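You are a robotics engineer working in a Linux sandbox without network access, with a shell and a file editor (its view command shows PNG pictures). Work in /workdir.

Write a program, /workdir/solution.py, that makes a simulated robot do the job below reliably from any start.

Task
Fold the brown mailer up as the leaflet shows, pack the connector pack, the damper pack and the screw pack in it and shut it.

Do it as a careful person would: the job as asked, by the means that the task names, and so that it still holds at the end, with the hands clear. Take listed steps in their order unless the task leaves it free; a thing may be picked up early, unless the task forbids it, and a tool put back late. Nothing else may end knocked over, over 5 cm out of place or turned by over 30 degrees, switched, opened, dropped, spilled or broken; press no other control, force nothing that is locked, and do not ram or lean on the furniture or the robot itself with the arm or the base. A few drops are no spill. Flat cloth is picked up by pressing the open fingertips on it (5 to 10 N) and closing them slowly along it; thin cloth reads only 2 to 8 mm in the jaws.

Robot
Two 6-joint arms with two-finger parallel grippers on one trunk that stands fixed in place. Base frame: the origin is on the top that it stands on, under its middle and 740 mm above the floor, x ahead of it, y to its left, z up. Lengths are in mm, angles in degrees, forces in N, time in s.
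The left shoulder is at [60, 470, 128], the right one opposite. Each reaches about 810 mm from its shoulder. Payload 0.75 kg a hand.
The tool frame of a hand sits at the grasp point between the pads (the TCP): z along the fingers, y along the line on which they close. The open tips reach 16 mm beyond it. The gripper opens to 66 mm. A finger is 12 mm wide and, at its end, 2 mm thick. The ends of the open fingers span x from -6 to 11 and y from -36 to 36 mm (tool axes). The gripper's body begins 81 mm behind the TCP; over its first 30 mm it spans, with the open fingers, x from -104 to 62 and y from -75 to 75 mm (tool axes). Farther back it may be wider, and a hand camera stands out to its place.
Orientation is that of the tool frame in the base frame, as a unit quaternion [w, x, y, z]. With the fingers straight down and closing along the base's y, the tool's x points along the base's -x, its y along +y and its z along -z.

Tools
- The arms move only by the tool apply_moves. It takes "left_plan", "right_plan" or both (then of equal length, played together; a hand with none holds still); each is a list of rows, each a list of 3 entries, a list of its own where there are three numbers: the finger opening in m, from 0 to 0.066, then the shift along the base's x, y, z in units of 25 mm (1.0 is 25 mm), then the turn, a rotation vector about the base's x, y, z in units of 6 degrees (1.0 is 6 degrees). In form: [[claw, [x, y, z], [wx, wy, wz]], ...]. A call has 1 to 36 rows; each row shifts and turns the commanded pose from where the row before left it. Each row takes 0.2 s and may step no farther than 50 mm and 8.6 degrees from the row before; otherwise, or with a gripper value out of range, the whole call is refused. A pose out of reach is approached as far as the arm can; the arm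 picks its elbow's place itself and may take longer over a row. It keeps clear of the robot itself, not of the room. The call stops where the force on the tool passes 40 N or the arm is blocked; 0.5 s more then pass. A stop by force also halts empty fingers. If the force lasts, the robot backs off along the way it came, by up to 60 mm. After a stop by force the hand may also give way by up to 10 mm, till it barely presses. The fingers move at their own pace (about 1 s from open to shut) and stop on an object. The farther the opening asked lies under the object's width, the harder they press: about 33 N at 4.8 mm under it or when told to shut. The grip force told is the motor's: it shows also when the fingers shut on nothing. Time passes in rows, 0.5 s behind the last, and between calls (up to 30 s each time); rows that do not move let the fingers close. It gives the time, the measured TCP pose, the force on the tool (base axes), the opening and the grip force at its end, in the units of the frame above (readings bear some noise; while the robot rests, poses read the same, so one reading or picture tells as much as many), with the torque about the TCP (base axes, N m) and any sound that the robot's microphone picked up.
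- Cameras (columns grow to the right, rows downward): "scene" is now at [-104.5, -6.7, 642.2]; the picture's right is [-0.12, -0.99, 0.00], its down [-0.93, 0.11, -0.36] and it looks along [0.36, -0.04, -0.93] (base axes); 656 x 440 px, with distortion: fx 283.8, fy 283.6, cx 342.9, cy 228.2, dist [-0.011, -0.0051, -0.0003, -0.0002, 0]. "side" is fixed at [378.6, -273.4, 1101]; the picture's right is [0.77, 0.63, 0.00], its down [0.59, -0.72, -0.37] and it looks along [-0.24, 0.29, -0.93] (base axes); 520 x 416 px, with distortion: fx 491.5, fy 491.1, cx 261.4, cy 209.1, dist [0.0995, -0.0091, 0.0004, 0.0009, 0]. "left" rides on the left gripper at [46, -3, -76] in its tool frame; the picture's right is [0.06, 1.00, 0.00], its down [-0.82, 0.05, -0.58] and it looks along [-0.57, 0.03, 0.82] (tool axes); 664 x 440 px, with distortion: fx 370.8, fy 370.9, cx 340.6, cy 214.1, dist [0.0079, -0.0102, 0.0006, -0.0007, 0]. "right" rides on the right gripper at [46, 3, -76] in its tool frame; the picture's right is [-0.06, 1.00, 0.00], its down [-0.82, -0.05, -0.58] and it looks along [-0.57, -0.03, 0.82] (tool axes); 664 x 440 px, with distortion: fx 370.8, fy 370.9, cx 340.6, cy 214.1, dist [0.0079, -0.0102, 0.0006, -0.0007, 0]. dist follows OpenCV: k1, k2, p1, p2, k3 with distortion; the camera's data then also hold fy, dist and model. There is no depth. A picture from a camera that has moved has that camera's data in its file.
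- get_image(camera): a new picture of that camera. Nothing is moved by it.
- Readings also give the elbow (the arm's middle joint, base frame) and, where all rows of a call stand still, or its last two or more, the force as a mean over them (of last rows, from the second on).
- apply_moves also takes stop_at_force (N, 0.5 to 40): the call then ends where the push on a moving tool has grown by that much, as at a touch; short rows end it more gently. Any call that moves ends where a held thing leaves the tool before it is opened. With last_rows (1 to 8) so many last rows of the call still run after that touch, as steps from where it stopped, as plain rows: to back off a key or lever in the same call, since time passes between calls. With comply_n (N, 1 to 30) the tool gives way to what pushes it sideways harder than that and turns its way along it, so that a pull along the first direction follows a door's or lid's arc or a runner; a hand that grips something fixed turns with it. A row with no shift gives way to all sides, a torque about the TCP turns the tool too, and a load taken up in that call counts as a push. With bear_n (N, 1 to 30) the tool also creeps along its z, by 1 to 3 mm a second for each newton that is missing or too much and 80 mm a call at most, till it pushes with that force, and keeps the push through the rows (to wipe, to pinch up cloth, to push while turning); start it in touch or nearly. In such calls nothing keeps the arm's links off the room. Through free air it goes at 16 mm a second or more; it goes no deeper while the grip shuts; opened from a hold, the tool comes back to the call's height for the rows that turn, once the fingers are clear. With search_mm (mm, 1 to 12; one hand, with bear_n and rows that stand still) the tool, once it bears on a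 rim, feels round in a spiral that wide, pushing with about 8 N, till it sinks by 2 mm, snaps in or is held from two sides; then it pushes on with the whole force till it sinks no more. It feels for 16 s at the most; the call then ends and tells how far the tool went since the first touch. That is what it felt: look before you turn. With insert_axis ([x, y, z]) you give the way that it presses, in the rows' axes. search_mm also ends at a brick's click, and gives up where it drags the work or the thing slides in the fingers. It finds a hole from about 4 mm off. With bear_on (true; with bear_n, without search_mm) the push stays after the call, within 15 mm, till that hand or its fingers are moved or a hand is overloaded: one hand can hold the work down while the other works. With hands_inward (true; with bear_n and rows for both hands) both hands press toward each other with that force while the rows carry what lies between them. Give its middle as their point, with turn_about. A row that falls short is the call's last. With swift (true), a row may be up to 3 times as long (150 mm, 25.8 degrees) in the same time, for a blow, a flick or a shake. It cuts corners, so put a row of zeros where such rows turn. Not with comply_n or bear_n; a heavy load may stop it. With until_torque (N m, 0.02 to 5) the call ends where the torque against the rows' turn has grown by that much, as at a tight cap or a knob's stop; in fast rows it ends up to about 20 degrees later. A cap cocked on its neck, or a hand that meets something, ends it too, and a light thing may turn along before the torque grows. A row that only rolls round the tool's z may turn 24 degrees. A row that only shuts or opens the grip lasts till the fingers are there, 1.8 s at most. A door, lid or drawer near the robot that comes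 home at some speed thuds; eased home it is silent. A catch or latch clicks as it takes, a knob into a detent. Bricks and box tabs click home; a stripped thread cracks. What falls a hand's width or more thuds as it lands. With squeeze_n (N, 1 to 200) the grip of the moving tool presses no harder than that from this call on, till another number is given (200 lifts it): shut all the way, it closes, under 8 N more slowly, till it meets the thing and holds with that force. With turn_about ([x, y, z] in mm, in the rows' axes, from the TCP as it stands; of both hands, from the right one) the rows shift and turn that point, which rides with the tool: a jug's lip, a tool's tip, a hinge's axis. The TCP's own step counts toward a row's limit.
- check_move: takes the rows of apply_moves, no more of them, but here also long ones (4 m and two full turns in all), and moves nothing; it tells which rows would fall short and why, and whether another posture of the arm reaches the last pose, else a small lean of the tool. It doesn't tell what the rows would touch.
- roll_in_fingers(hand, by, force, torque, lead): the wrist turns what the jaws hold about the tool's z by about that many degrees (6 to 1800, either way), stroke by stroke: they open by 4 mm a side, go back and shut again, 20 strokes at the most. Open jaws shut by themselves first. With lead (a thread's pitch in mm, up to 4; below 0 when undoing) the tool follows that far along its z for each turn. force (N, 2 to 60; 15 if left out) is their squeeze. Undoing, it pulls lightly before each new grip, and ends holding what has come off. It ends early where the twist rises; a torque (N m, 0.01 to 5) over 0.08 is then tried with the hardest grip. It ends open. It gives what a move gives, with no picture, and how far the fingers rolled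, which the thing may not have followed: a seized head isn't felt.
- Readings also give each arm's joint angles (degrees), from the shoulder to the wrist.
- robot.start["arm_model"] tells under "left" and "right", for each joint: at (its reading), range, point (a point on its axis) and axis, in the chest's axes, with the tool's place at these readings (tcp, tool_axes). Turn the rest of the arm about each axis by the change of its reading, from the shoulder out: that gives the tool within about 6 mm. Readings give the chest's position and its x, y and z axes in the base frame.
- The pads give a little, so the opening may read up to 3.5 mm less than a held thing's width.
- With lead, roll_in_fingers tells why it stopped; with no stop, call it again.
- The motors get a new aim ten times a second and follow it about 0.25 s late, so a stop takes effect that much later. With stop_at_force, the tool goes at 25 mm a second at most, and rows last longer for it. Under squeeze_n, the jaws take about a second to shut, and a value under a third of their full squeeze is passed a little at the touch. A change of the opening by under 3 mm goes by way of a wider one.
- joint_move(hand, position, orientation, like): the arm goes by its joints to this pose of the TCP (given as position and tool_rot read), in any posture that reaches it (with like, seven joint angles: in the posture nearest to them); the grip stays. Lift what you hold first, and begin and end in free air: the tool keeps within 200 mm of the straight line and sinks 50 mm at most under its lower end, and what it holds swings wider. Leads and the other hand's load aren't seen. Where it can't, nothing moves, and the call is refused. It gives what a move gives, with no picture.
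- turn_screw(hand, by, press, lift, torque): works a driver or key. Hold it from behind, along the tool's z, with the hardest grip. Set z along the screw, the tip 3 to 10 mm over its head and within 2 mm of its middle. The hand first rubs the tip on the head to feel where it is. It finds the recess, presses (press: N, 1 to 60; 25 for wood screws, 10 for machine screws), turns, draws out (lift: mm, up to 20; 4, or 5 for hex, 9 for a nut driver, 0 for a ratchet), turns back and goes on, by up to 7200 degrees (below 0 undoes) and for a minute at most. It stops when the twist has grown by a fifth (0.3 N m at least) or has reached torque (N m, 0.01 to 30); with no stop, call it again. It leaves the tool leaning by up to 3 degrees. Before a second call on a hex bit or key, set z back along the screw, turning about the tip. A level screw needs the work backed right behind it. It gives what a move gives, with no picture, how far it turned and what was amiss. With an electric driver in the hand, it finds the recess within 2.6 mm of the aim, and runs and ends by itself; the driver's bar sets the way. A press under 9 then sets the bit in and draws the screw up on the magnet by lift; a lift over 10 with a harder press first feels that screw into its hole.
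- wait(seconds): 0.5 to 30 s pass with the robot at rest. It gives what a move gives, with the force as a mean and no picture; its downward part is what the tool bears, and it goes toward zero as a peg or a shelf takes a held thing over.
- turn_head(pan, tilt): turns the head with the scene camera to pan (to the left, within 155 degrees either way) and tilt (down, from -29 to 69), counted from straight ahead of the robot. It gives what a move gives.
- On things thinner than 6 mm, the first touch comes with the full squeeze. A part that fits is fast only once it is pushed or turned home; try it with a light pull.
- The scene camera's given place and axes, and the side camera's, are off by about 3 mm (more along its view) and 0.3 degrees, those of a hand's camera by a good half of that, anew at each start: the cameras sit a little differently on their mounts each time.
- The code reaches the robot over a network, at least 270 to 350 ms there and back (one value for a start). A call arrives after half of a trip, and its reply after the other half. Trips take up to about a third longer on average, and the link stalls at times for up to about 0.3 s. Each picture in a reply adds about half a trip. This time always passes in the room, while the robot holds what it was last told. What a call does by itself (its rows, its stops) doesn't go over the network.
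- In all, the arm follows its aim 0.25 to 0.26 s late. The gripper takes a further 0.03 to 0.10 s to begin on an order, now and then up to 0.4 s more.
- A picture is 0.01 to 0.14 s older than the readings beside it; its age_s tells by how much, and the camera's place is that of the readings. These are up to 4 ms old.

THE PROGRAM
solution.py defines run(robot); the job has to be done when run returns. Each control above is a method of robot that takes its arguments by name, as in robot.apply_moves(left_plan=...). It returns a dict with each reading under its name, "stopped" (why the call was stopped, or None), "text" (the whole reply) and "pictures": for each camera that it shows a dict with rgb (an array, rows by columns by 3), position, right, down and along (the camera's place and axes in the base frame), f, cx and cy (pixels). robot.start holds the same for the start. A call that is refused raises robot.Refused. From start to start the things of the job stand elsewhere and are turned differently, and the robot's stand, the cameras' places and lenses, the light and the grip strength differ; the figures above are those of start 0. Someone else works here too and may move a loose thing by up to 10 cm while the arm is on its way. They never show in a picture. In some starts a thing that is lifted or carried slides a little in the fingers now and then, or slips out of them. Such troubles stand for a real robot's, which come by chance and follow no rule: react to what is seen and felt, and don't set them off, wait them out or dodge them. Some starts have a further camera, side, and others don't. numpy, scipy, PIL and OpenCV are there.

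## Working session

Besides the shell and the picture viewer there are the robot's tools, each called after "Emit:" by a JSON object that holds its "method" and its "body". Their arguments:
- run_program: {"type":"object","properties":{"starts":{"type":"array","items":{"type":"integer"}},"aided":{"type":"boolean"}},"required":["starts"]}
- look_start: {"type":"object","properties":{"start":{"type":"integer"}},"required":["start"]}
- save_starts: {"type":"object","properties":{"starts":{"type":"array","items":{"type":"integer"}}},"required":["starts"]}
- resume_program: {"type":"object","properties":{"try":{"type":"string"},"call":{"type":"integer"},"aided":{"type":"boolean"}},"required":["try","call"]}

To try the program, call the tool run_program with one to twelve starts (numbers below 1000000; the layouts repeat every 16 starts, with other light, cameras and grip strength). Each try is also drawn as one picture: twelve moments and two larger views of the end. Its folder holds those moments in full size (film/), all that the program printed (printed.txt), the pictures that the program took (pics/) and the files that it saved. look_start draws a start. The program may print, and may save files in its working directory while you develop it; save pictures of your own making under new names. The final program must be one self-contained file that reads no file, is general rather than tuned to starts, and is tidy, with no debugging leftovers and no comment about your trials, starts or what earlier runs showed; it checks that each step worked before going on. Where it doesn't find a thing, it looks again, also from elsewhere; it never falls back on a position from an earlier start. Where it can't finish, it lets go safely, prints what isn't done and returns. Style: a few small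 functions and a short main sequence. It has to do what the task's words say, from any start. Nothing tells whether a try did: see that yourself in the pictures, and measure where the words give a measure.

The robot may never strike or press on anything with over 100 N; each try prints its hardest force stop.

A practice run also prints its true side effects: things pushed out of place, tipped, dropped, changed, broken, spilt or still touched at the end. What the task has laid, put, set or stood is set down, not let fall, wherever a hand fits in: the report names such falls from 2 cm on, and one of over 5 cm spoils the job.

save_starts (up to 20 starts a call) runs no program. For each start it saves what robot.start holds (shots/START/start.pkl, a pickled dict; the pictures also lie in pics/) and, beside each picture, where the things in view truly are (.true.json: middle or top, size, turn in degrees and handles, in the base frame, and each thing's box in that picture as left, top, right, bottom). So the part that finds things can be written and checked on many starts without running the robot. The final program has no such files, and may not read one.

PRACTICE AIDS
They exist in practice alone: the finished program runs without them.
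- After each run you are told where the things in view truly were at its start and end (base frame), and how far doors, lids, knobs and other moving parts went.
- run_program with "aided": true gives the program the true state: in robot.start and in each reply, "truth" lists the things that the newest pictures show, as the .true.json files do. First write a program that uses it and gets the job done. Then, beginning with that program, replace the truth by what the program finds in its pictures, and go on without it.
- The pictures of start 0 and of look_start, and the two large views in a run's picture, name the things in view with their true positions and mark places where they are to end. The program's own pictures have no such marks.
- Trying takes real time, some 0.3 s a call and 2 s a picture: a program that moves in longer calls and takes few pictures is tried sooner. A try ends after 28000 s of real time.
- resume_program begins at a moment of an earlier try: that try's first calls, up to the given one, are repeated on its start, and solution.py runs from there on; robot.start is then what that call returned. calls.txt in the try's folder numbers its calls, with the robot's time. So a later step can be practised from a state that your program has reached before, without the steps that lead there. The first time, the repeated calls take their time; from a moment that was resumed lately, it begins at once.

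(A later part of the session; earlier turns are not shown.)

```bash
cd /workdir/dev && cat dbg.py real.py l.sh all.sh show.sh pk.py; cat loc.py
```

```text
import pickle
np.set_printoptions(precision=1, suppress=True, linewidth=200)
_log = open('log.txt', 'w')
def log(*a): print(*a, file=_log, flush=True)
TT = {}
def tr(r):
    for t in r.get('truth', []):
        n = t['name'].replace('brown mailer ', '').replace('left', 'R').replace('right', 'L')
        TT[''.join(w[0] for w in n.split()) if ' ' in n else n] = t
def true_box(): m = TT['bm']; return flat(m['centre'][0], m['centre'][1], (m['yaw'] - 90 + 115) % 180 - 115)
_shown = {}
def state(full=False):
    if 'bm' not in TT: return ''
    m = TT['bm']; now = {n: round(t['now']) for n, t in sorted(TT.items()) if 'now' in t}; now['box'] = '%.0f,%.0f,%.0f/%.0f/%.0f' % (*m['centre'], true_box().yaw, m['tilt'])
    new = {n: v for n, v in now.items() if (v != _shown.get(n) or full if n == 'box' else abs(v - (0 if full else _shown.get(n, 0))) > 1)}
    _shown.update(new); return ' '.join('%s=%s' % x for x in new.items())
HIST = []
def note_joints(h, q, seen={}):
    HIST.append(('row', h, q))
    if (h == L and q[1] * abs(sin(q[0])) < -27 or q[4] < 14 or q[4] > 123 or abs(q[3]) > 165 or abs(q[5]) > 165 or q[1] > 67 or q[2] > 168 or q[2] < 30): _low[h] = q
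_low = {}
def note(s, hands):
    tr(s.now); HIST.extend(('end', h, joints(h, s.reading(h)), s.force(h)) for h in hands)
    if _low: log('   !! joints', _low); _low.clear()
    extra = [l for l in s.now['text'].split('\n') if not l.startswith(('clock', 'left_', 'right_', 'chest', 'head', 'left joints', 'right joints'))]
    if extra: log('   !!', ' | '.join(extra)[:300])
    if FRESH and not hasattr(s.robot, 'snap'): tr(s.robot.get_image(camera=FRESH))
    B = true_box() if 'bm' in TT else flat(0, 0, 0); f = lambda v: '(%d %d %d)' % tuple(np.round(v))
    log('%.0f' % s.now['clock'], *['%s%s e%s r%.0f F%s g%.0f' % (NAME[h][0], f(B.local(s.pose(h).at)), f(B.rot.inv().apply(s.pose(h).at - s.goal[h].at)), np.degrees((s.pose(h).rot * s.goal[h].rot.inv()).magnitude()), f(B.rot.inv().apply(s.force(h))), s.pose(h).gap) for h in hands], '|', state())
def snap(arms, label='', **kw):
    if hasattr(arms.robot, 'snap'): arms.robot.snap(label, **kw)
    elif SNAP: tr(arms.robot.get_image(camera=SNAP)); log('  #', label, state())
SNAP = 'side'; FRESH = None
def draw(eyes, view, scale=1, crop=None):
    im = cv2.resize(view.rgb[..., ::-1].astype('uint8'), None, fx=scale, fy=scale, interpolation=cv2.INTER_AREA if scale < 1 else cv2.INTER_CUBIC)
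    for n, f in folded(eyes.box, eyes.mailer).items():
        cv2.polylines(im, [np.int32(((view.pixels(f.world([(*p, 1.5) for p in PANELS[n][3]])) + .5) * scale - .5) * 8)], True, (0, 255, 0), 1, cv2.LINE_AA, 3)
    if crop:
        c = view.pixels(eyes.box.world((-20, 0, 40))) * scale; im = cv2.getRectSubPix(im, crop, tuple(map(float, c)))
    return im
SHORT = {'fw': 'front', 'bw': 'back', 'lid': 'lid', 'tf': 'tuck'}
for _h, _c in ((L, 'L'), (R, 'R')): SHORT.update({_c + k: (v, _h) for k, v in dict(fe='front ear', be='back ear', ow='outer', wt='top', iw='inner', lw='wing').items()})
def true_angles(): return {SHORT[n]: t['now'] for n, t in TT.items() if n in SHORT}
class Counted:
    def __init__(s, robot, n): s._r, s.n, s.start, s.Refused = robot, n, robot.start, robot.Refused
    def __getattr__(s, k):
        if k.startswith('_') or k == 'snap': raise AttributeError(k)
        def call(**kw): s.n += 1; r = getattr(s._r, k)(**kw); tr(r); return r
        return call
def run_steps(robot, a, b, saved):
    import base64, traceback, copy
    if saved:
        A, E, n, T = pickle.loads(base64.b64decode(saved)); TT.update(T); arms = Arms.__new__(Arms); arms.__dict__ = unpack(A); arms.robot = Counted(robot, n); eyes = Eyes(arms); eyes.__dict__.update(unpack(E)); eyes.mailer = {**dict.fromkeys(PANELS, 0.), **eyes.mailer}
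    else: arms = Arms(Counted(robot, 0)); eyes = Eyes(arms); tr(robot.start)
    try:
        for i in range(a, min(b + 1, len(STEPS))):
            log('==', i, getattr(STEPS[i], '__name__', ''), 'call', arms.robot.n, state(True)); STEPS[i](arms, eyes)
            A = {k: v for k, v in arms.__dict__.items() if k != 'robot'}; A['now'] = {k: v for k, v in arms.now.items() if k not in ('pictures', 'truth')}
            pickle.dump((pack_up(A), pack_up({k: v for k, v in eyes.__dict__.items() if k not in ('arms', 'views')}), arms.robot.n, TT), open('st%d.pkl' % (i + 1), 'wb'))
    except Trouble as e: log('TROUBLE', e); snap(arms)
    except Exception: log(traceback.format_exc()[-900:])
    pickle.dump(HIST, open('hist.pkl', 'wb')); log('== end call', arms.robot.n, state(True))
def pack_up(o): return {k: pack_up(v) for k, v in o.items()} if isinstance(o, dict) else ('F', o.at, o.rot.as_quat(), o.gap) if isinstance(o, Frame) else o
def unpack(o): return {k: unpack(v) for k, v in o.items()} if isinstance(o, dict) else Frame(o[1], Rot.from_quat(o[2]), o[3]) if isinstance(o, tuple) and len(o) == 4 and isinstance(o[0], str) else o
_seen = []
def note_fit(eyes, views, creases, before):
    T = true_angles(); B = true_box() if 'bm' in TT else eyes.box; back = {v: k for k, v in SHORT.items()}
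    log('  see %d' % len(_seen), eyes.mailer['place'], 'err', eyes.mailer['place'] - (*B.at[:2], B.yaw), *['%s %.0f(%.0f)' % (back[c], eyes.mailer[c], T.get(c, np.nan)) for c in creases], 'q', *['%.2f' % v.agreement(folded(eyes.box, eyes.mailer)) for v in views])
    pickle.dump(dict(views=[(v.picture, v.hand, pack_up(v.reading)) for v in views], offsets=eyes.arms.offsets, mounts=eyes.mounts, before=before, after=dict(eyes.mailer), creases=creases, true=dict(T, place=vec(*B.at[:2], B.yaw)), hands={h: pack_up(eyes.arms.pose(h)) for h in NAME}, TT=TT), open('see%02d.pkl' % len(_seen), 'wb')); _seen.append(0)
CHEAT = False
def note_pack(view, name, found, x, y, n=[0]):
    t = TT.get(name[0] + 'p', dict(centre=[0, 0, 0], yaw=0, tilt=0)); n[0] += 1
    pickle.dump(dict(picture=view.picture, camera=pack_up(view.camera), name=name, true=t), open('pk%02d.pkl' % n[0], 'wb'))
    b = min(found, default=None)
    log('  pack', n[0], name, NAME.get(view.hand, 'scene'), 'true %.0f,%.0f,%.0f/%.0f/%.0f' % (*t['centre'], t['yaw'], t['tilt']), b and 'fit %.1f floor %d err %.0f %.0f %.0f' % (b[0], b[4], b[1] + x - t['centre'][0], b[2] + y - t['centre'][1], (b[3] - t['yaw'] + 90) % 180 - 90))
def note_held(arms, name):
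    tr(arms.robot.get_image(camera='left')); t = TT.get(name[0] + 'p')
    if t: log('  held', arms.pose(L).local(vec(*t['centre'])), t['tilt'])
"""real.py first last [run folder with st<first>.pkl] [K=V ...]"""
import sys, base64, pickle, glob
a, b = int(sys.argv[1]), int(sys.argv[2]); rest = sys.argv[3:]; saved = ''
if a:
    d = glob.glob('/workdir/runs/%s*' % rest.pop(0))[0]; raw = open('%s/st%d.pkl' % (d, a), 'rb').read(); saved = base64.b64encode(raw).decode(); print('resume', d.split('/')[-1], 'call', pickle.loads(raw)[2])
src = ''.join(open('/workdir/dev/%s.py' % n).read() for n in ('lib', 'dbg', 'vis', 'steps'))
open('/workdir/solution.py', 'w').write(src + '\n' + '\n'.join(rest) + '\ndef run(robot): run_steps(robot, %d, %d, %r)\n' % (a, b, saved))
#!/bin/bash
python3 /workdir/dev/loc.py "$@" | cut -c1-200 | grep -vE '^   !! HIT ((back wall/foot|pole/tuck flap|pole/lid) [0-5]\.[0-9],? ?)+$'
#!/bin/bash
# all.sh last layouts...
last=$1; shift
for n in "$@"; do echo "-- $n"; python3 /workdir/dev/loc.py 1 $last n=$n | grep -E '^==|!!|TROUBLE|Error' | sed -E 's/^== ([0-9]+) .*/[\1]/; s/ *!! *//' | grep -v '^HIT left rail/lid [0-9.]*$' | cut -c1-150 | tr '\n' ' '; echo; done
#!/bin/bash
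# show.sh [cols] [scale] [pattern]
cd /workdir; D=$(ls -dt runs/* | head -1); echo $D; cat $D/log.txt | cut -c1-220; python3 dev/crop.py ${1:-4} ${2:-0.9} $(ls $D/pics/*.png | grep -v /000_ | grep -E "${3:-side}")
"""pk.py files: pack finder on logged views"""
import sys, os, json, glob, time; files = [os.path.abspath(f) for f in sys.argv[1:]]; os.chdir('/workdir/dev')
exec(''.join(open(n + '.py').read() for n in ('lib', 'dbg', 'vis')))
def note_pack(v, n, f, *a): global F; F = f
ims = []
for f in files:
    d = pickle.load(open(f, 'rb')); v = View(d['picture']); v.camera = unpack(d['camera']); t = d['true']; scene = v.camera.at[2] > 500
    b = find_pack(v, d['name'], *((140, 200, 300) if scene else (*t['centre'][:2], 90)))
    print(f.split('runs/')[1][:-4], d['name'][0], 'z%.0f' % v.camera.at[2], b and '%d fit %.1f (%.0f %.0f %.0f)' % (b.at[2], min(F)[0], *(b.at[:2] - t['centre'][:2]), (b.yaw - t['yaw'] + 90) % 180 - 90))
    if not b or os.environ.get('ALL'): ims.append(cv2.resize(np.uint8(v.picture['rgb'])[..., ::-1], (400, 265), interpolation=cv2.INTER_AREA))
if ims: ims = ims[:9]; ims += [0 * ims[0]] * (-len(ims) % 3); cv2.imwrite('/workdir/m0.png', np.vstack([np.hstack(ims[i:i + 3]) for i in range(0, len(ims), 3)]))
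"""loc.py first last [key=value...]: run steps locally; the state before each step is cached"""
import sys, os, pickle, copy, traceback; os.chdir('/workdir/dev'); sys.path.insert(0, '.')
from sim import Sim
exec(''.join(open(n + '.py').read() for n in ('lib', 'dbg', 'vis', 'steps')))
log = print
class Eyes(Eyes):
    edge = 335
    def locate(s, *a, **k): B = true_box(); s.mailer = dict(true_angles(), place=vec(*B.at[:2], B.yaw)); return B
    def look(s, h=None): pass
def find_pack(view, name, *a): t = TT[name[0] + 'p']; return flat(*t['centre'][:2], t['yaw'] % 180 - 180).shifted(z=12)
a, b = int(sys.argv[1]), int(sys.argv[2]); kw = eval('dict(%s)' % ','.join(sys.argv[3:])); cols = kw.pop('cols', 3)
if 'n' in kw: kw = dict(pickle.load(open('layouts.pkl', 'rb'))[kw.pop('n')], **kw)
if a <= 1 or kw: sim = Sim(**kw); arms = Arms(sim)
else: arms = pickle.load(open('/tmp/st%d.pkl' % a, 'rb')); sim = arms.robot; sim.film = []
tr(arms.now); eyes = Eyes(arms); eyes.edge = sim.edge; eyes.locate()
try:
    for i in range(max(a, 1), min(b + 1, len(STEPS))):
        print('==', i, getattr(STEPS[i], '__name__', ''), state(True)); HIST.append(('step', i)); STEPS[i](arms, eyes); pickle.dump(arms, open('/tmp/st%d.pkl' % (i + 1), 'wb'))
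except Trouble as e: print('TROUBLE', e); sim.snap('trouble'); sim.snap('trouble', az=-100, el=50)
pickle.dump(HIST, open('/tmp/hist.pkl', 'wb')); print('== end', state(True))
if sim.film: sim.save('/workdir/m0.png', cols)
```

```bash
cd /workdir && ls runs | tail -8; cat runs/035_start0*/log.txt | cut -c1-200
```

```text
034_start15
034_start2
035_start0
035_start1
035_start10
035_start14
035_start15
035_start2
== 0 survey call 0 box=172,-87,2/-24/0
4 l(-24 370 169) e(0 0 -1) r0 F(1 -1 1) g66 r(188 -106 169) e(0 0 -1) r0 F(2 2 1) g66 | 
9 l(-12 126 158) e(1 1 -2) r1 F(-1 2 0) g66 r(85 -94 160) e(0 -1 0) r0 F(3 1 -1) g66 | 
13 l(-68 79 111) e(1 0 1) r0 F(0 1 1) g66 r(12 -104 110) e(0 0 0) r0 F(1 2 1) g66 | 
17 l(-66 70 131) e(-1 0 1) r0 F(-2 3 -1) g66 r(9 -95 129) e(0 0 -1) r0 F(1 -2 -2) g66 | 
21 l(-61 137 118) e(1 0 -2) r0 F(2 -2 0) g66 r(61 -138 120) e(1 -1 0) r0 F(1 2 1) g66 | 
25 l(69 142 102) e(1 1 2) r0 F(-3 2 0) g66 r(150 -42 100) e(0 1 0) r0 F(-3 -2 0) g66 | 
  see 0 [171.8 -88.  -24.2] err [-0.2 -1.  -0.2] q 0.92 0.84 0.85 0.77 0.79 0.80 0.81 0.89 0.91 0.87 0.88
338 {1: array([-0.6,  0.4, -0.5,  0.8,  0. , -2.4]), -1: array([ 1.1,  0.6, -0.6, -3.8,  1.3,  2.4])}
== 1 tow_to_edge call 18 box=172,-87,2/-24/0
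34 r(20 -3 2) e(0 0 2) r1 F(0 -4 14) g0 l(-25 368 171) e(-1 0 1) r0 F(3 -1 1) g0 | box=173,-86,2/-24/0
36 r(30 -3 3) e(-9 1 3) r1 F(-3 -2 7) g0 | box=193,-91,2/-24/0
38 r(50 -4 3) e(-4 2 3) r0 F(-3 -3 5) g0 | box=217,-98,2/-24/0
39 r(50 -4 3) e(-3 2 5) r1 F(-1 -5 10) g0 | box=218,-98,2/-24/0
41 r(60 -6 3) e(-8 4 5) r1 F(-4 -3 9) g0 | box=242,-104,2/-23/0
43 r(70 -7 3) e(-7 5 5) r1 F(-4 -2 6) g0 | box=272,-113,2/-23/0
45 r(84 -124 169) e(1 0 -1) r0 F(1 3 1) g0 | 
  see 1 [ 271.1 -114.3  -22.8] err [-0.9 -1.3  0.2] q 0.93
49 r(20 -2 3) e(0 0 3) r0 F(-1 -3 10) g0 l(-122 355 170) e(-2 1 0) r0 F(1 0 0) g0 | 
51 r(24 -4 3) e(-6 4 3) r1 F(-2 3 5) g0 | box=285,-121,2/-23/0
52 r(23 -4 3) e(-5 4 5) r1 F(-3 -1 10) g0 | box=286,-122,2/-23/0
54 r(28 -6 3) e(-9 5 5) r1 F(-3 2 6) g0 | box=300,-132,2/-24/0
56 r(52 -116 170) e(1 0 0) r0 F(2 2 1) g0 | box=301,-134,2/-24/0
  see 2 [ 299.8 -135.   -23.7] err [-1.2 -1.   0.3] q 0.91
== 2 raise_front_wall call 32 box=301,-134,2/-24/0
  see 3 [ 299.9 -135.   -23.7] err [-1.1 -1.   0.3] q 0.92
60 r(119 -77 12) e(1 -1 1) r0 F(-1 -1 1) g66 | 
63 r(91 -77 19) e(-2 0 -1) r1 F(-1 1 -1) g6 | bw=3 fw=20 box=296,-130,5/-24/3
64 r(88 -78 21) e(-1 0 0) r2 F(-1 -1 0) g2 | bw=1 fw=30 box=299,-131,3/-24/1
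68 r(53 -77 36) e(1 1 2) r1 F(2 2 2) g2 | fw=100 box=298,-197,3/-16/1
70 r(75 -78 31) e(2 0 1) r1 F(-2 0 1) g2 | fw=60 box=299,-197,2/-15/0
73 r(98 -98 103) e(1 -1 -2) r0 F(0 0 -1) g26 | fw=50 box=291,-202,2/-17/0
== 3 raise_back_wall call 39 fw=50 box=291,-202,2/-17/0
  see 4 [ 290.1 -202.3  -17.3] err [-0.9 -0.3 -0.3] fw 56(50) bw 1(-0) lid -2(0) q 0.96
76 r(104 -82 69) e(1 -1 0) r0 F(-2 0 -1) g40 | 
80 r(60 -59 34) e(1 0 2) r1 F(2 2 3) g2 | fw=86 box=291,-201,2/-17/0
82 r(61 -58 34) e(1 0 2) r0 F(1 2 3) g2 | box=291,-201,2/-18/0
86 r(61 -59 34) e(1 3 2) r1 F(3 0 5) g2 | box=295,-150,2/-89/0
90 r(67 -58 34) e(0 2 2) r0 F(-2 0 2) g2 | fw=77 box=294,-149,2/-90/0
94 r(92 -1 149) e(1 1 -1) r0 F(0 0 1) g0 | fw=67
  see 5 [ 294.5 -148.4  -90.1] err [ 0.5  0.6 -0.1] fw 65(67) q 0.95
98 r(19 11 17) e(1 0 -2) r1 F(-2 3 -1) g0 l(-282 68 -19) e(0 1 1) r0 F(-2 -2 1) g0 | 
100 r(18 11 3) e(-2 2 9) r1 F(7 -6 20) g0 | box=296,-147,1/-90/0
105 l(-76 14 55) e(-3 6 6) r1 F(-6 -2 2) g0 | bw=75 box=297,-146,1/-90/0
107 l(-40 14 44) e(-5 7 -2) r1 F(-4 -1 -2) g0 | bw=112
108 l(-32 15 43) e(-6 10 4) r1 F(-14 -5 6) g0 | bw=122 lid=-12 box=299,-148,1/-91/0
109 l(-26 15 40) e(-6 11 7) r1 F(-17 -6 7) g0 | bw=130 lid=-27 box=300,-148,1/-91/0
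110 l(-23 15 36) e(-5 11 8) r1 F(-19 -7 10) g0 | Lbe=-2 Rbe=-2 bw=136 lid=-37 box=300,-149,1/-91/0
112 l(-80 2 46) e(0 0 -4) r1 F(3 2 -2) g0 | bw=71 lid=-14 box=301,-149,1/-91/0
117 r(87 9 125) e(1 0 0) r0 F(-1 0 -2) g0 l(-411 -14 170) e(-1 0 0) r0 F(1 2 0) g0 | bw=64 box=299,-150,2/-92/0
== 4 earsleft call 56 bw=64 fw=66 lid=-14 box=299,-150,2/-92/0
  see 6 [ 299.2 -152.5  -92.4] err [ 0.2 -2.5 -0.4] fw 69(66) bw 63(64) lid -13(-14) q 0.89
121 r(91 -79 79) e(1 2 2) r0 F(-2 0 0) g40 | 
125 r(62 -57 33) e(-1 2 0) r1 F(2 -1 -2) g2 | fw=87 box=301,-151,2/-93/0
127 r(61 -56 33) e(-1 2 0) r1 F(2 1 0) g2 | box=300,-151,2/-93/1
128 r(62 -57 33) e(0 2 -1) r0 F(0 1 -1) g2 | box=300,-152,2/-93/1
131 r(59 -57 34) e(2 0 0) r0 F(0 -2 0) g2 | bw=62 box=242,-72,3/-25/1
132 r(59 -57 31) e(1 1 3) r0 F(-1 -4 13) g2 | box=242,-71,2/-25/0
  see 7 [240.9 -71.7 -24.8] err [-1.1 -0.7  0.2] bw 63(62) lid -15(-14) q 0.94
136 l(92 129 29) e(-1 -2 5) r0 F(1 -1 1) g0 | 
139 l(21 101 20) e(2 5 -4) r1 F(4 -1 -3) g0 | Lfe=81 box=241,-71,2/-24/0
142 l(39 54 25) e(-1 0 1) r0 F(-3 2 1) g0 | Lfe=164 box=242,-71,2/-25/0
147 l(-87 326 170) e(1 1 0) r0 F(3 -1 1) g0 | Lfe=85
148 r(60 -57 32) e(1 0 0) r0 F(0 1 -1) g2 | box=241,-72,2/-25/0
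150 r(59 -57 33) e(2 1 1) r0 F(1 3 0) g2 | box=241,-115,2/-25/1
151 r(59 -57 31) e(3 2 5) r1 F(0 -6 15) g2 | box=243,-114,2/-25/0
  see 8 [ 241.8 -114.4  -25. ] err [-1.2 -1.4 -0. ] bw 62(61) lid -17(-14) q 0.93
155 l(-96 132 25) e(-1 2 1) r0 F(-2 1 1) g0 | box=243,-113,2/-25/0
158 l(-17 98 26) e(1 3 2) r0 F(-3 2 1) g0 | Lbe=86 bw=68
160 l(-39 56 27) e(3 3 3) r1 F(-2 2 0) g0 | Lbe=142 bw=52
165 l(-106 362 171) e(0 0 1) r0 F(3 -1 1) g0 | Lbe=73
== 5 raise_sideleft call 76 Lbe=73 Lfe=85 bw=53 fw=87 lid=-14 box=243,-113,2/-25/0
166 r(60 -57 33) e(2 1 0) r1 F(0 1 -1) g2 | box=242,-114,2/-26/0
168 r(60 -56 33) e(2 0 1) r0 F(0 -3 0) g2 | box=278,-62,3/-25/1
169 r(59 -57 30) e(2 2 4) r0 F(1 -3 11) g2 | box=280,-59,2/-25/0
  see 9 [278.4 -60.7 -24.6] err [-1.6 -1.7  0.4] bw 55(54) lid -16(-14) q 0.95
174 l(22 203 -21) e(-1 0 4) r0 F(1 1 0) g0 | 
178 l(12 93 104) e(1 4 -2) r1 F(0 1 -1) g0 | Lbe=88 Lfe=89 Liw=6 Low=88 Lwt=7 box=279,-59,2/-24/0
== 6 square_at_pole call 82 Lbe=88 Lfe=89 Liw=6 Low=88 Lwt=7 bw=54 fw=88 lid=-14 box=279,-59,2/-24/0
182 l(-110 300 171) e(1 0 1) r0 F(2 0 2) g0 | Lbe=73 Lfe=85 Liw=1 Low=41
183 r(59 -57 32) e(1 0 0) r0 F(0 1 -1) g2 | box=279,-60,2/-25/0
187 r(59 -57 31) e(7 3 0) r2 F(4 0 -1) g2 | Lbe=76 bw=84 lid=-12 box=85,-77,2/-44/0
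188 r(58 -58 30) e(5 3 5) r1 F(5 -5 21) g2 | Lbe=79 bw=86 box=84,-75,2/-43/0
  see 10 [ 83.3 -74.8 -42.9] err [-0.7  0.2  0.1] bw 88(86) lid -14(-12) Low 40(41) q 0.94
192 l(24 228 52) e(0 0 2) r0 F(0 0 1) g0 | Low=33 Lwt=1
195 l(10 105 104) e(0 3 -2) r1 F(1 2 -2) g0 | Lbe=89 Lfe=89 Low=84 Lwt=3
== 7 roll_sideleft call 89 Lbe=89 Lfe=89 Liw=2 Low=84 Lwt=3 bw=87 fw=88 lid=-12 box=84,-75,2/-43/0
198 l(10 80 55) e(1 0 6) r1 F(-2 1 2) g56 | Liw=13 Low=90 Lwt=68
200 l(8 79 22) e(-1 -4 5) r1 F(-3 1 1) g41 | Liw=46 Lwt=99
202 l(7 84 13) e(-2 -3 2) r1 F(2 -2 3) g32 | Liw=59
203 l(7 90 14) e(-2 -6 6) r1 F(2 -5 5) g14 | Liw=103 Lwt=71
206 l(9 92 12) e(-1 -3 5) r1 F(2 -4 1) g8 | Liw=110 box=84,-74,2/-43/0
208 l(5 94 78) e(0 2 -3) r0 F(3 -2 -1) g0 | Liw=102 Lwt=78
   !! heard: click, click
210 l(5 93 66) e(0 1 4) r0 F(-1 -1 4) g0 | Liw=99 Lwt=80
211 l(4 92 66) e(-1 0 10) r1 F(-3 2 15) g0 | 
212 l(4 92 66) e(0 0 13) r1 F(-4 3 17) g0 | 
213 l(4 92 66) e(0 0 15) r1 F(-5 4 19) g0 | 
216 l(-71 392 171) e(-1 1 1) r0 F(3 1 1) g0 | 
== 8 hand_over call 100 Lbe=90 Lfe=90 Liw=98 Low=90 Lwt=81 bw=88 fw=88 lid=-12 box=84,-74,2/-43/0
217 r(58 -57 31) e(4 2 0) r1 F(1 1 -2) g2 | box=82,-76,2/-43/0
219 r(57 -57 32) e(2 -2 1) r1 F(-1 -1 1) g2 | box=237,-29,4/12/1
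220 r(59 -56 30) e(2 -1 5) r0 F(0 0 5) g2 | box=236,-29,2/12/1
222 r(58 -56 29) e(2 0 8) r0 F(-1 -3 11) g2 | box=237,-28,2/12/0
226 r(14 -242 170) e(1 -2 0) r0 F(3 0 0) g0 | 
== 9 earsright call 105 Lbe=90 Lfe=90 Liw=98 Low=90 Lwt=81 bw=88 fw=88 lid=-12 box=237,-28,2/12/0
  see 11 [237.4 -27.5  11.9] err [ 0.4  0.5 -0.1] fw 92(88) bw 91(88) lid -18(-12) q 0.95
229 l(57 82 84) e(-1 2 1) r0 F(0 0 1) g40 | 
233 l(59 57 34) e(-1 0 2) r1 F(-1 3 0) g2 | box=238,-26,2/12/1
234 l(59 57 34) e(-1 0 2) r0 F(-3 3 0) g2 | 
236 l(58 57 36) e(-1 1 1) r0 F(-1 1 0) g2 | box=238,-25,3/12/1
238 l(57 58 36) e(0 2 1) r0 F(1 3 -1) g2 | box=242,-67,4/25/1
239 l(57 58 34) e(1 1 5) r0 F(1 2 7) g2 | box=243,-68,2/25/0
240 l(57 58 34) e(1 -1 7) r1 F(1 2 9) g2 | box=244,-69,2/25/0
  see 12 [244.7 -71.5  24.8] err [ 0.7 -2.5 -0.2] bw 88(88) lid -13(-12) q 0.92
243 r(95 -135 26) e(1 -1 2) r0 F(1 -1 1) g0 | 
247 r(23 -105 23) e(2 -4 -1) r1 F(3 -1 -2) g0 | Rfe=82 box=241,-69,2/24/0
249 r(39 -60 23) e(0 -3 -1) r1 F(-3 -1 -1) g0 | Rfe=162 box=246,-70,2/26/1
253 r(-34 -195 171) e(1 -1 1) r0 F(1 -1 1) g0 | Rfe=84 box=246,-70,2/26/0
254 l(58 58 35) e(2 1 0) r0 F(0 -1 -2) g2 | box=245,-68,2/26/0
256 l(58 57 35) e(-1 0 0) r1 F(0 -4 0) g2 | box=236,-22,2/25/0
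257 l(58 57 34) e(0 0 5) r1 F(-1 3 8) g2 | box=237,-22,2/25/0
258 l(58 58 34) e(0 -1 7) r1 F(0 2 12) g2 | box=237,-23,2/25/0
  see 13 [238.  -25.4  24.7] err [ 1.  -2.4 -0.3] bw 89(88) lid -16(-12) q 0.93
262 r(-94 -135 24) e(1 -1 0) r0 F(-1 -1 1) g0 | 
265 r(-18 -101 24) e(1 -2 0) r0 F(-3 -1 1) g0 | Rbe=86 box=238,-23,2/25/0
268 r(-40 -59 24) e(3 -2 0) r0 F(-1 -1 0) g0 | Rbe=156
272 r(-44 -241 171) e(0 0 1) r0 F(3 -1 1) g0 | 
== 10 raise_sideright call 127 Lbe=90 Lfe=90 Liw=98 Low=90 Lwt=81 Rbe=156 Rfe=84 bw=88 fw=88 lid=-12 box=238,-23,2/25/0
273 l(58 58 34) e(0 1 -1) r0 F(0 -1 -2) g2 | box=237,-21,2/25/0
275 l(56 58 36) e(0 3 1) r0 F(0 3 0) g2 | box=279,-54,3/25/0
276 l(58 57 34) e(1 1 5) r0 F(0 1 5) g2 | box=280,-56,2/26/0
277 l(58 57 34) e(1 -1 8) r1 F(0 3 10) g2 | box=281,-57,2/26/0
  see 14 [282.1 -60.3  25.5] err [ 1.1 -3.3 -0.5] bw 88(88) lid -15(-12) q 0.90
281 r(22 -208 -27) e(0 1 -2) r1 F(2 -1 -3) g0 | 
285 r(12 -96 106) e(1 -2 0) r1 F(1 -1 -1) g0 | Rbe=89 Rfe=89 Riw=6 Row=88 Rwt=7 box=281,-58,2/25/0
== 11 roll_sideright call 134 Lbe=90 Lfe=90 Liw=98 Low=90 Lwt=81 Rbe=89 Rfe=89 Riw=6 Row=88 Rwt=7 bw=88 fw=88 lid=-12 box=281,-58,2/25/0
289 r(14 -85 54) e(3 -1 4) r0 F(-2 0 2) g56 | Riw=12 Row=90 Rwt=70
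291 r(12 -83 19) e(1 3 3) r0 F(-3 -1 2) g40 | Riw=48 Rwt=99
293 r(11 -87 14) e(1 2 2) r0 F(0 0 3) g35 | Riw=58
294 r(11 -91 13) e(0 8 5) r1 F(-1 2 10) g19 | Riw=90 Rwt=79
301 r(12 -96 11) e(1 3 4) r0 F(1 2 4) g9 | Riw=108 Rwt=72
303 r(7 -98 79) e(2 -3 -2) r0 F(3 1 1) g0 | Riw=103 Rwt=76
   !! heard: click, click
305 r(6 -97 65) e(1 -1 3) r0 F(0 -1 9) g0 | Riw=98 Rwt=82
306 r(5 -97 65) e(1 -1 9) r0 F(-5 -3 18) g0 | box=281,-58,2/26/0
308 r(-70 -191 171) e(1 -1 1) r0 F(2 0 2) g0 | 
== 12 bend_tuck call 143 Lbe=90 Lfe=90 Liw=98 Low=90 Lwt=81 Rbe=90 Rfe=90 Riw=98 Row=90 Rwt=82 bw=87 fw=88 lid=-12 box=281,-58,2/26/0
309 l(58 57 35) e(1 0 1) r0 F(0 0 -1) g2 | box=280,-56,2/26/1
311 l(57 58 35) e(-1 0 0) r0 F(0 -4 0) g2 | box=267,-7,2/25/0
312 l(58 58 34) e(0 0 5) r1 F(-1 1 8) g2 | box=267,-6,2/25/0
  see 15 [267.7  -9.4  25.1] err [ 0.7 -3.4  0.1] lid -17(-12) q 0.90
316 r(-108 -99 220) e(1 -1 1) r0 F(0 0 1) g60 | 
318 r(-103 -65 200) e(0 -2 -1) r0 F(-2 -1 0) g60 | 
321 r(-101 -64 199) e(1 -1 -2) r0 F(-2 -1 0) g2 | tf=-2
326 r(-62 -64 169) e(2 -2 5) r1 F(1 0 5) g2 | lid=-8 tf=115 box=267,-7,2/25/0
328 r(-71 -65 194) e(2 -2 0) r1 F(4 0 -1) g2 | tf=55
333 r(-76 -243 171) e(1 0 1) r1 F(3 1 0) g0 | lid=-11
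== 13 stand_at_pole call 153 Lbe=90 Lfe=90 Liw=98 Low=90 Lwt=81 Rbe=90 Rfe=90 Riw=98 Row=90 Rwt=82 bw=87 fw=88 lid=-11 tf=55 box=267,-7,2/25/0
334 l(58 58 35) e(1 1 0) r0 F(0 0 -2) g2 | box=267,-5,2/25/0
337 l(59 57 34) e(1 2 -1) r0 F(2 -3 -1) g2 | box=121,-1,2/1/0
338 l(59 58 34) e(0 0 5) r0 F(0 2 8) g2 | box=120,-2,2/0/0
339 l(59 58 34) e(0 -1 7) r1 F(0 4 14) g2 | box=120,-3,2/0/0
343 l(179 262 171) e(-1 0 1) r0 F(0 0 -1) g0 | box=120,-2,2/0/0
== 14 packconnector call 158 Lbe=90 Lfe=90 Liw=98 Low=90 Lwt=81 Rbe=90 Rfe=90 Riw=98 Row=90 Rwt=82 bw=87 fw=88 lid=-12 tf=55 box=120,-2,2/0/0
  see 16 [118.3  -3.6  -0.3] err [-1.7 -1.6 -0.3] lid -16(-12) q 0.80
345 l(179 262 172) e(-1 0 2) r0 F(1 -1 -2) g0 | 
  pack 1 connector scene true 107,291,28/103/0 fit 1.3 floor 12 err -1 -6 -0
348 l(-8 265 172) e(0 2 0) r0 F(-1 2 0) g66 | 
350 l(-8 265 123) e(0 2 1) r0 F(0 -1 1) g66 | 
  pack 2 connector left true 107,291,28/103/0 None
353 l(179 263 170) e(-1 1 0) r1 F(0 -1 -2) g0 | 
  pack 3 connector scene true 107,291,28/103/0 fit 1.5 floor 1 err 3 -1 -0
356 l(-4 269 162) e(1 1 1) r0 F(-1 2 -1) g66 | 
358 l(-4 269 111) e(1 1 0) r0 F(0 0 2) g66 | 
  pack 4 connector left true 107,291,28/103/0 None
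361 l(179 264 172) e(-1 2 2) r0 F(0 1 -2) g0 | 
  pack 5 connector scene true 107,291,28/103/0 fit 1.4 floor 12 err -1 -6 -0
364 l(-8 264 172) e(1 1 0) r0 F(-1 2 -1) g66 | 
366 l(-8 264 123) e(1 1 1) r0 F(0 0 1) g66 | 
  pack 6 connector left true 107,291,28/103/0 None
368 l(180 264 172) e(0 2 2) r0 F(1 -1 -1) g0 | 
  pack 7 connector scene true 107,291,28/103/0 fit 1.4 floor 12 err -1 -6 -0
372 l(-7 264 172) e(1 2 0) r0 F(0 1 -1) g66 | 
373 l(-7 265 123) e(1 2 1) r0 F(0 0 2) g66 | 
  pack 8 connector left true 107,291,28/103/0 None
376 l(181 264 172) e(1 2 2) r0 F(2 -1 0) g0 | 
  pack 9 connector scene true 107,291,28/103/0 fit 1.4 floor 1 err 3 -1 -0
380 l(-3 269 160) e(2 1 -1) r0 F(0 1 -1) g66 | 
381 l(-3 270 110) e(2 2 -1) r0 F(0 0 1) g66 | 
  pack 10 connector left true 107,291,28/103/0 None
384 l(179 263 171) e(-1 1 1) r0 F(0 1 -2) g0 | 
  pack 11 connector scene true 107,291,28/103/0 fit 1.3 floor 12 err -1 -6 -0
387 l(-7 264 172) e(1 2 0) r0 F(-1 2 -2) g66 | 
389 l(-8 265 123) e(1 2 1) r1 F(1 1 1) g66 | 
  pack 12 connector left true 107,291,28/103/0 None
392 l(180 264 172) e(0 2 2) r0 F(1 0 0) g0 | 
  pack 13 connector scene true 107,291,28/103/0 fit 1.5 floor 12 err -1 -6 -0
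395 l(-7 265 173) e(1 2 1) r0 F(0 2 -1) g66 | 
397 l(-8 266 123) e(0 3 1) r0 F(0 -1 1) g66 | 
  pack 14 connector left true 107,291,28/103/0 None
400 l(179 264 171) e(-1 2 1) r0 F(1 -1 -1) g0 | 
  pack 15 connector scene true 107,291,28/103/0 fit 1.5 floor 1 err 3 -1 -0
403 l(-4 270 162) e(1 2 1) r0 F(0 2 -2) g66 | 
405 l(-4 270 112) e(1 3 1) r0 F(1 0 1) g66 | 
  pack 16 connector left true 107,291,28/103/0 None
TROUBLE the pack was not found
== end call 199 Lbe=90 Lfe=90 Liw=98 Low=90 Lwt=81 Rbe=90 Rfe=90 Riw=98 Row=90 Rwt=82 bw=87 fw=88 lid=-12 tf=55 box=120,-2,2/0/0
```

```bash
cd /workdir && awk '/== 7/,/== 8/' runs/035_start15*/log.txt | cut -c1-260; awk '/== 10/,/== 12/' runs/035_start15*/log.txt | cut -c1-260
```

```text
== 7 roll_sideleft call 91 Lbe=89 Lfe=89 Liw=2 Low=84 Lwt=3 bw=87 fw=91 lid=-7 box=83,-76,2/-44/0
200 l(10 86 55) e(2 0 5) r1 F(-2 0 2) g55 | Liw=12 Low=88 Lwt=72
203 l(9 83 21) e(1 -3 5) r1 F(-3 1 3) g41 | Liw=48 Low=90 Lwt=99 box=83,-75,2/-44/0
204 l(8 88 12) e(-1 -3 0) r1 F(2 -3 0) g34 | Liw=60 box=82,-75,2/-44/0
   !! stopped in row 2 (left hand): the held thing left the tool; the commanded pose is now the measured one
206 l(10 97 12) e(-1 -3 4) r1 F(0 0 0) g14 | Liw=99 Lwt=80 bw=89 fw=88 box=82,-75,2/-43/0
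   !! stopped in row 1 (left hand): the held thing left the tool; the commanded pose is now the measured one
207 l(11 96 12) e(0 -3 4) r1 F(1 -1 0) g14 | box=82,-74,2/-43/0
   !! heard: click, click
208 l(12 96 13) e(1 -2 5) r1 F(-1 1 -2) g14 | box=83,-74,2/-43/0
211 l(12 96 13) e(1 -3 6) r1 F(-3 1 -1) g8 | 
214 l(9 95 86) e(3 0 5) r1 F(4 -3 0) g0 | 
215 l(8 94 73) e(3 -1 11) r1 F(0 0 1) g0 | 
216 l(8 94 67) e(3 -2 11) r1 F(0 0 4) g0 | 
217 l(8 93 66) e(3 -3 16) r2 F(-3 2 13) g0 | Liw=95 Lwt=84 box=83,-75,2/-43/0
218 l(8 93 65) e(3 -3 21) r2 F(-4 3 17) g0 | Liw=87 Lwt=93
219 l(8 93 65) e(3 -3 23) r2 F(-6 5 19) g0 | 
222 l(-65 392 180) e(4 -1 10) r1 F(3 1 0) g0 | 
== 8 hand_over call 105 Lbe=90 Lfe=90 Liw=86 Low=90 Lwt=94 bw=89 fw=88 lid=-7 box=83,-75,2/-43/0
== 10 raise_sideright call 136 Lbe=90 Lfe=90 Liw=87 Low=90 Lwt=93 Rbe=146 Rfe=90 bw=88 fw=87 lid=-8 box=235,-25,2/25/0
282 l(62 51 48) e(-1 -3 5) r1 F(0 -1 -3) g2 | box=236,-22,5/26/2
283 l(60 53 52) e(-2 -1 9) r1 F(-1 3 0) g2 | fw=85 box=329,-56,8/25/3
284 l(62 53 49) e(-1 -3 11) r1 F(0 0 1) g2 | box=329,-58,5/25/3
285 l(62 52 44) e(0 -4 13) r1 F(1 0 3) g2 | box=329,-58,3/25/1
286 l(63 53 42) e(0 -4 15) r2 F(0 2 9) g2 | fw=87 box=329,-59,2/25/0
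  see 14 [333.7 -59.9  24.8] err [ 4.7 -0.9 -0.2] bw 88(88) lid -9(-8) q 0.89
290 r(34 -207 -21) e(6 1 4) r3 F(2 -1 -3) g0 | 
294 r(22 -95 113) e(9 -1 7) r3 F(3 -1 -1) g0 | Riw=6 Row=88 Rwt=7
== 11 roll_sideright call 144 Lbe=90 Lfe=90 Liw=87 Low=90 Lwt=93 Rbe=146 Rfe=90 Riw=6 Row=88 Rwt=7 bw=88 fw=87 lid=-8 box=329,-59,2/25/0
298 r(23 -82 62) e(10 3 13) r3 F(-2 0 3) g55 | Rbe=90 Riw=13 Row=90 Rwt=59
300 r(23 -83 29) e(9 3 12) r3 F(-3 -1 2) g38 | Riw=46 Rwt=95
302 r(23 -87 23) e(9 3 11) r3 F(1 2 3) g32 | Riw=57
303 r(23 -92 22) e(9 7 15) r3 F(0 2 9) g19 | Riw=84 Rwt=83
305 r(23 -93 22) e(9 6 15) r3 F(1 0 8) g17 | Riw=88 Rwt=80
307 r(15 -96 87) e(8 -1 6) r3 F(5 1 0) g0 | Rbe=83 Riw=47 Row=50 Rwt=52 box=330,-60,2/26/0
309 r(15 -95 73) e(9 -1 11) r3 F(1 0 2) g0 | Riw=53 Row=47 Rwt=59
310 r(15 -95 68) e(8 -1 12) r3 F(0 0 4) g0 | Riw=56 Rwt=62
311 r(15 -91 67) e(9 3 17) r3 F(-1 1 12) g0 | Rbe=89 Row=50
312 r(15 -89 66) e(9 6 22) r4 F(-5 1 19) g0 | Rbe=94 Riw=59 Row=52 Rwt=59
314 r(-107 -166 179) e(7 0 9) r3 F(3 0 1) g0 | bw=85
== 12 bend_tuck call 155 Lbe=90 Lfe=90 Liw=87 Low=90 Lwt=93 Rbe=94 Rfe=89 Riw=59 Row=52 Rwt=59 bw=85 fw=87 lid=-8 box=330,-60,2/26/0
```

```bash
cd /workdir && awk '/== 6/,/== 7/' runs/035_start15*/log.txt | cut -c1-160; awk '/== 8/,/== 10/' runs/035_start15*/log.txt | cut -c1-200; grep -n "stopped" runs/*/log.txt | cut -c1-220
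```

```text
== 6 square_at_pole call 84 Lbe=89 Lfe=89 Liw=6 Low=89 Lwt=6 bw=46 fw=87 lid=-9 box=330,-60,2/-24/0
184 l(-157 281 169) e(1 1 -1) r0 F(3 1 1) g0 | Lfe=85 Low=42
185 r(62 -56 30) e(0 -1 -1) r0 F(-2 1 0) g2 | box=330,-61,2/-24/0
190 r(60 -56 31) e(5 3 0) r3 F(5 1 2) g2 | Lbe=73 bw=84 fw=89 lid=-7 box=84,-78,2/-44/0
191 r(59 -54 31) e(3 4 6) r2 F(10 -8 28) g2 | bw=86 fw=91 box=83,-77,2/-44/0
  see 10 [ 85.2 -72.5 -43.2] err [2.2 4.5 0.8] bw 96(86) lid -21(-7) Low 36(42) q 0.91
194 l(21 234 50) e(0 1 0) r0 F(1 -1 1) g0 | Liw=1 Low=21 Lwt=1 box=83,-76,2/-44/0
197 l(9 109 105) e(1 3 -2) r0 F(-1 0 -2) g0 | Lbe=89 Lfe=89 Low=84 Lwt=3
== 7 roll_sideleft call 91 Lbe=89 Lfe=89 Liw=2 Low=84 Lwt=3 bw=87 fw=91 lid=-7 box=83,-76,2/-44/0
== 8 hand_over call 105 Lbe=90 Lfe=90 Liw=86 Low=90 Lwt=94 bw=89 fw=88 lid=-7 box=83,-75,2/-43/0
223 r(60 -55 38) e(5 6 6) r3 F(2 0 -4) g2 | fw=86 box=84,-76,6/-43/2
226 r(62 -57 42) e(6 2 10) r3 F(-2 -3 -1) g2 | box=240,-26,11/11/2
227 r(61 -58 37) e(8 2 11) r3 F(0 0 0) g2 | box=243,-24,6/11/3
228 r(63 -58 30) e(8 3 11) r3 F(1 1 3) g2 | box=241,-24,2/11/0
229 r(63 -57 30) e(8 3 16) r4 F(-1 -3 11) g2 | box=242,-23,2/10/0
233 r(17 -240 179) e(7 3 9) r3 F(2 1 2) g0 | box=244,-23,2/11/0
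== 9 earsright call 111 Lbe=90 Lfe=90 Liw=86 Low=90 Lwt=93 bw=89 fw=86 lid=-7 box=244,-23,2/11/0
  see 11 [248.2 -21.3  10.6] err [ 4.2  1.7 -0.4] fw 91(86) bw 92(89) lid -16(-7) q 0.97
236 l(63 80 93) e(0 -1 11) r1 F(0 -1 1) g40 | 
239 l(62 53 43) e(0 -5 11) r1 F(-2 2 1) g2 | fw=88 box=246,-21,2/10/0
241 l(62 53 43) e(0 -5 11) r1 F(-1 3 0) g2 | box=247,-21,2/11/0
242 l(63 51 48) e(0 -2 4) r1 F(0 -1 -3) g2 | box=246,-18,6/11/1
244 l(60 53 53) e(-2 -3 9) r1 F(-1 4 0) g2 | fw=85 box=237,-69,9/25/4
245 l(61 53 49) e(-2 -4 11) r1 F(1 1 2) g2 | box=236,-70,5/25/3
246 l(62 53 44) e(-2 -4 12) r1 F(1 0 3) g2 | box=236,-70,2/25/1
247 l(62 52 42) e(-2 -4 15) r2 F(1 1 8) g2 | fw=87 box=236,-70,2/25/0
248 l(63 53 42) e(-2 -5 17) r2 F(0 5 11) g2 | box=236,-71,2/25/0
  see 12 [241.1 -70.9  24.6] err [ 5.1  0.1 -0.4] bw 90(89) lid -10(-8) q 0.95
251 r(106 -134 36) e(9 1 12) r3 F(1 0 0) g0 | box=237,-71,2/25/0
255 r(40 -103 31) e(10 -4 7) r3 F(4 -1 0) g0 | Rfe=78 box=232,-71,2/22/0
257 r(47 -59 32) e(6 -2 8) r3 F(-4 -3 -1) g0 | Rfe=172 box=240,-72,2/27/0
261 r(-25 -194 180) e(8 1 10) r3 F(3 0 1) g0 | Rfe=90 box=241,-72,2/27/0
262 l(61 52 47) e(-1 -3 4) r1 F(1 -1 -2) g2 | box=238,-69,4/26/1
264 l(61 51 48) e(-2 -3 5) r1 F(0 -3 -1) g2 | box=235,-22,5/26/2
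265 l(62 52 47) e(-2 -3 10) r1 F(0 0 2) g2 | box=235,-23,4/26/2
266 l(64 52 42) e(-1 -3 11) r2 F(0 1 5) g2 | box=235,-24,2/26/0
267 l(63 53 43) e(-1 -4 15) r2 F(1 4 11) g2 | box=236,-25,2/26/0
  see 13 [240.7 -25.1  25.2] err [ 4.7 -0.1 -0.8] bw 90(89) lid -12(-8) q 0.95
270 r(-85 -133 33) e(7 -1 9) r3 F(-2 -1 1) g0 | 
274 r(-6 -100 32) e(8 -1 8) r3 F(-3 -1 1) g0 | Rbe=88
277 r(-26 -61 33) e(10 -3 9) r3 F(-1 -1 -1) g0 | Rbe=146 Rlw=-2 box=235,-25,2/25/0
280 r(-32 -240 178) e(8 0 8) r3 F(2 -1 0) g0 | 
== 10 raise_sideright call 136 Lbe=90 Lfe=90 Liw=87 Low=90 Lwt=93 Rbe=146 Rfe=90 bw=88 fw=87 lid=-8 box=235,-25,2/25/0
runs/004_start6/log.txt:9:   !! ["stopped in row 12 (right hand): the force on the tool changed by as much as was asked; the commanded pose now lies on the row's line, as far along as the tool got"]
runs/004_start6/log.txt:12:   !! ["stopped in row 15 (left hand): the force on the tool changed by as much as was asked; the commanded pose now lies on the row's line, as far along as the tool got"]
runs/004_start6/log.txt:37:   !! ["stopped in row 14 (right hand): the force on the tool changed by as much as was asked; the commanded pose now lies on the row's line, as far along as the tool got"]
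runs/004_start6/log.txt:42:   !! ['stops so far: 1, the hardest at 44 N', 'stopped in row 5 (right hand): the force on the tool passed its limit at 44 N (the readings are from after the stop); the commanded pose is now t
runs/005_start6/log.txt:9:   !! ["stopped in row 12 (left hand): the force on the tool changed by as much as was asked; the commanded pose now lies on the row's line, as far along as the tool got"]
runs/009_start6/log.txt:7:   !! ["stopped in row 10 (left hand): the force on the tool changed by as much as was asked; the commanded pose now lies on the row's line, as far along as the tool got"]
runs/010_start6/log.txt:9:   !! ["stopped in row 9 (left hand): the force on the tool changed by as much as was asked; the commanded pose now lies on the row's line, as far along as the tool got"]
runs/020_start6/log.txt:83:   !! stops so far: 1, the hardest at 40 N | stopped in row 1 (right hand): the force on the tool passed its limit at 40 N (the readings are from after the stop); the commanded pose is now the 
runs/021_start6/log.txt:14:   !! stops so far: 1, the hardest at 40 N | stopped in row 1 (right hand): the force on the tool passed its limit at 40 N (the readings are from after the stop); the commanded pose is now the 
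runs/022_start6/log.txt:13:   !! stops so far: 1, the hardest at 40 N | stopped in row 2 (right hand): the force on the tool passed its limit at 40 N (the readings are from after the stop); the commanded pose is now the 
runs/023_start6/log.txt:17:   !! stops so far: 1, the hardest at 42 N | stopped in row 2 (right hand): the force on the tool passed its limit at 42 N (the readings are from after the stop); the commanded pose is now the 
runs/028_start6/log.txt:36:head pan, tilt: [0.0, 63.1] ['stopped', 'text', 'clock', 'left_position', 'left_tool_rot', 'left_wrist_force', 'left_mean force', 'left_wrist_torque', 'left_finger_gap', 'left_finger_force', 'l
runs/029_start6/log.txt:120:   !! stops so far: 1, the hardest at 48 N | stopped in row 4 (left hand): the force on the tool passed its limit at 48 N (the readings are from after the stop); the commanded pose is now the 
runs/030_start6/log.txt:43:   !! the left upper arm leant on something, up to 53 N | hardest press of base, trunk or arm so far: 45 N | stops so far: 1 | stopped in row 9 (left hand): the arm was blocked (upper arm on so
runs/031_start6/log.txt:24:   !! stopped in row 2 (left hand): the held thing left the tool; the commanded pose is now the measured one
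runs/032_start6/log.txt:22:   !! stops so far: 1, the hardest at 49 N | stopped in row 2 (left hand): the force on the tool passed its limit at 49 N (the readings are from after the stop); the commanded pose is now the m
runs/032_start6/log.txt:24:TROUBLE stopped in row 2 (left hand): the force on the tool passed its limit at 49 N (the readings are from after the stop); the commanded pose is now the measured one
runs/034_start0/log.txt:87:   !! stopped in row 2 (left hand): the held thing left the tool; the commanded pose is now the measured one
runs/034_start0/log.txt:89:TROUBLE stopped in row 2 (left hand): the held thing left the tool; the commanded pose is now the measured one
runs/034_start10/log.txt:85:   !! stopped in row 1 (left hand): the held thing left the tool; the commanded pose is now the measured one
runs/034_start10/log.txt:87:TROUBLE stopped in row 1 (left hand): the held thing left the tool; the commanded pose is now the measured one
runs/035_start15/log.txt:93:   !! stopped in row 2 (left hand): the held thing left the tool; the commanded pose is now the measured one
runs/035_start15/log.txt:95:   !! stopped in row 1 (left hand): the held thing left the tool; the commanded pose is now the measured one
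```

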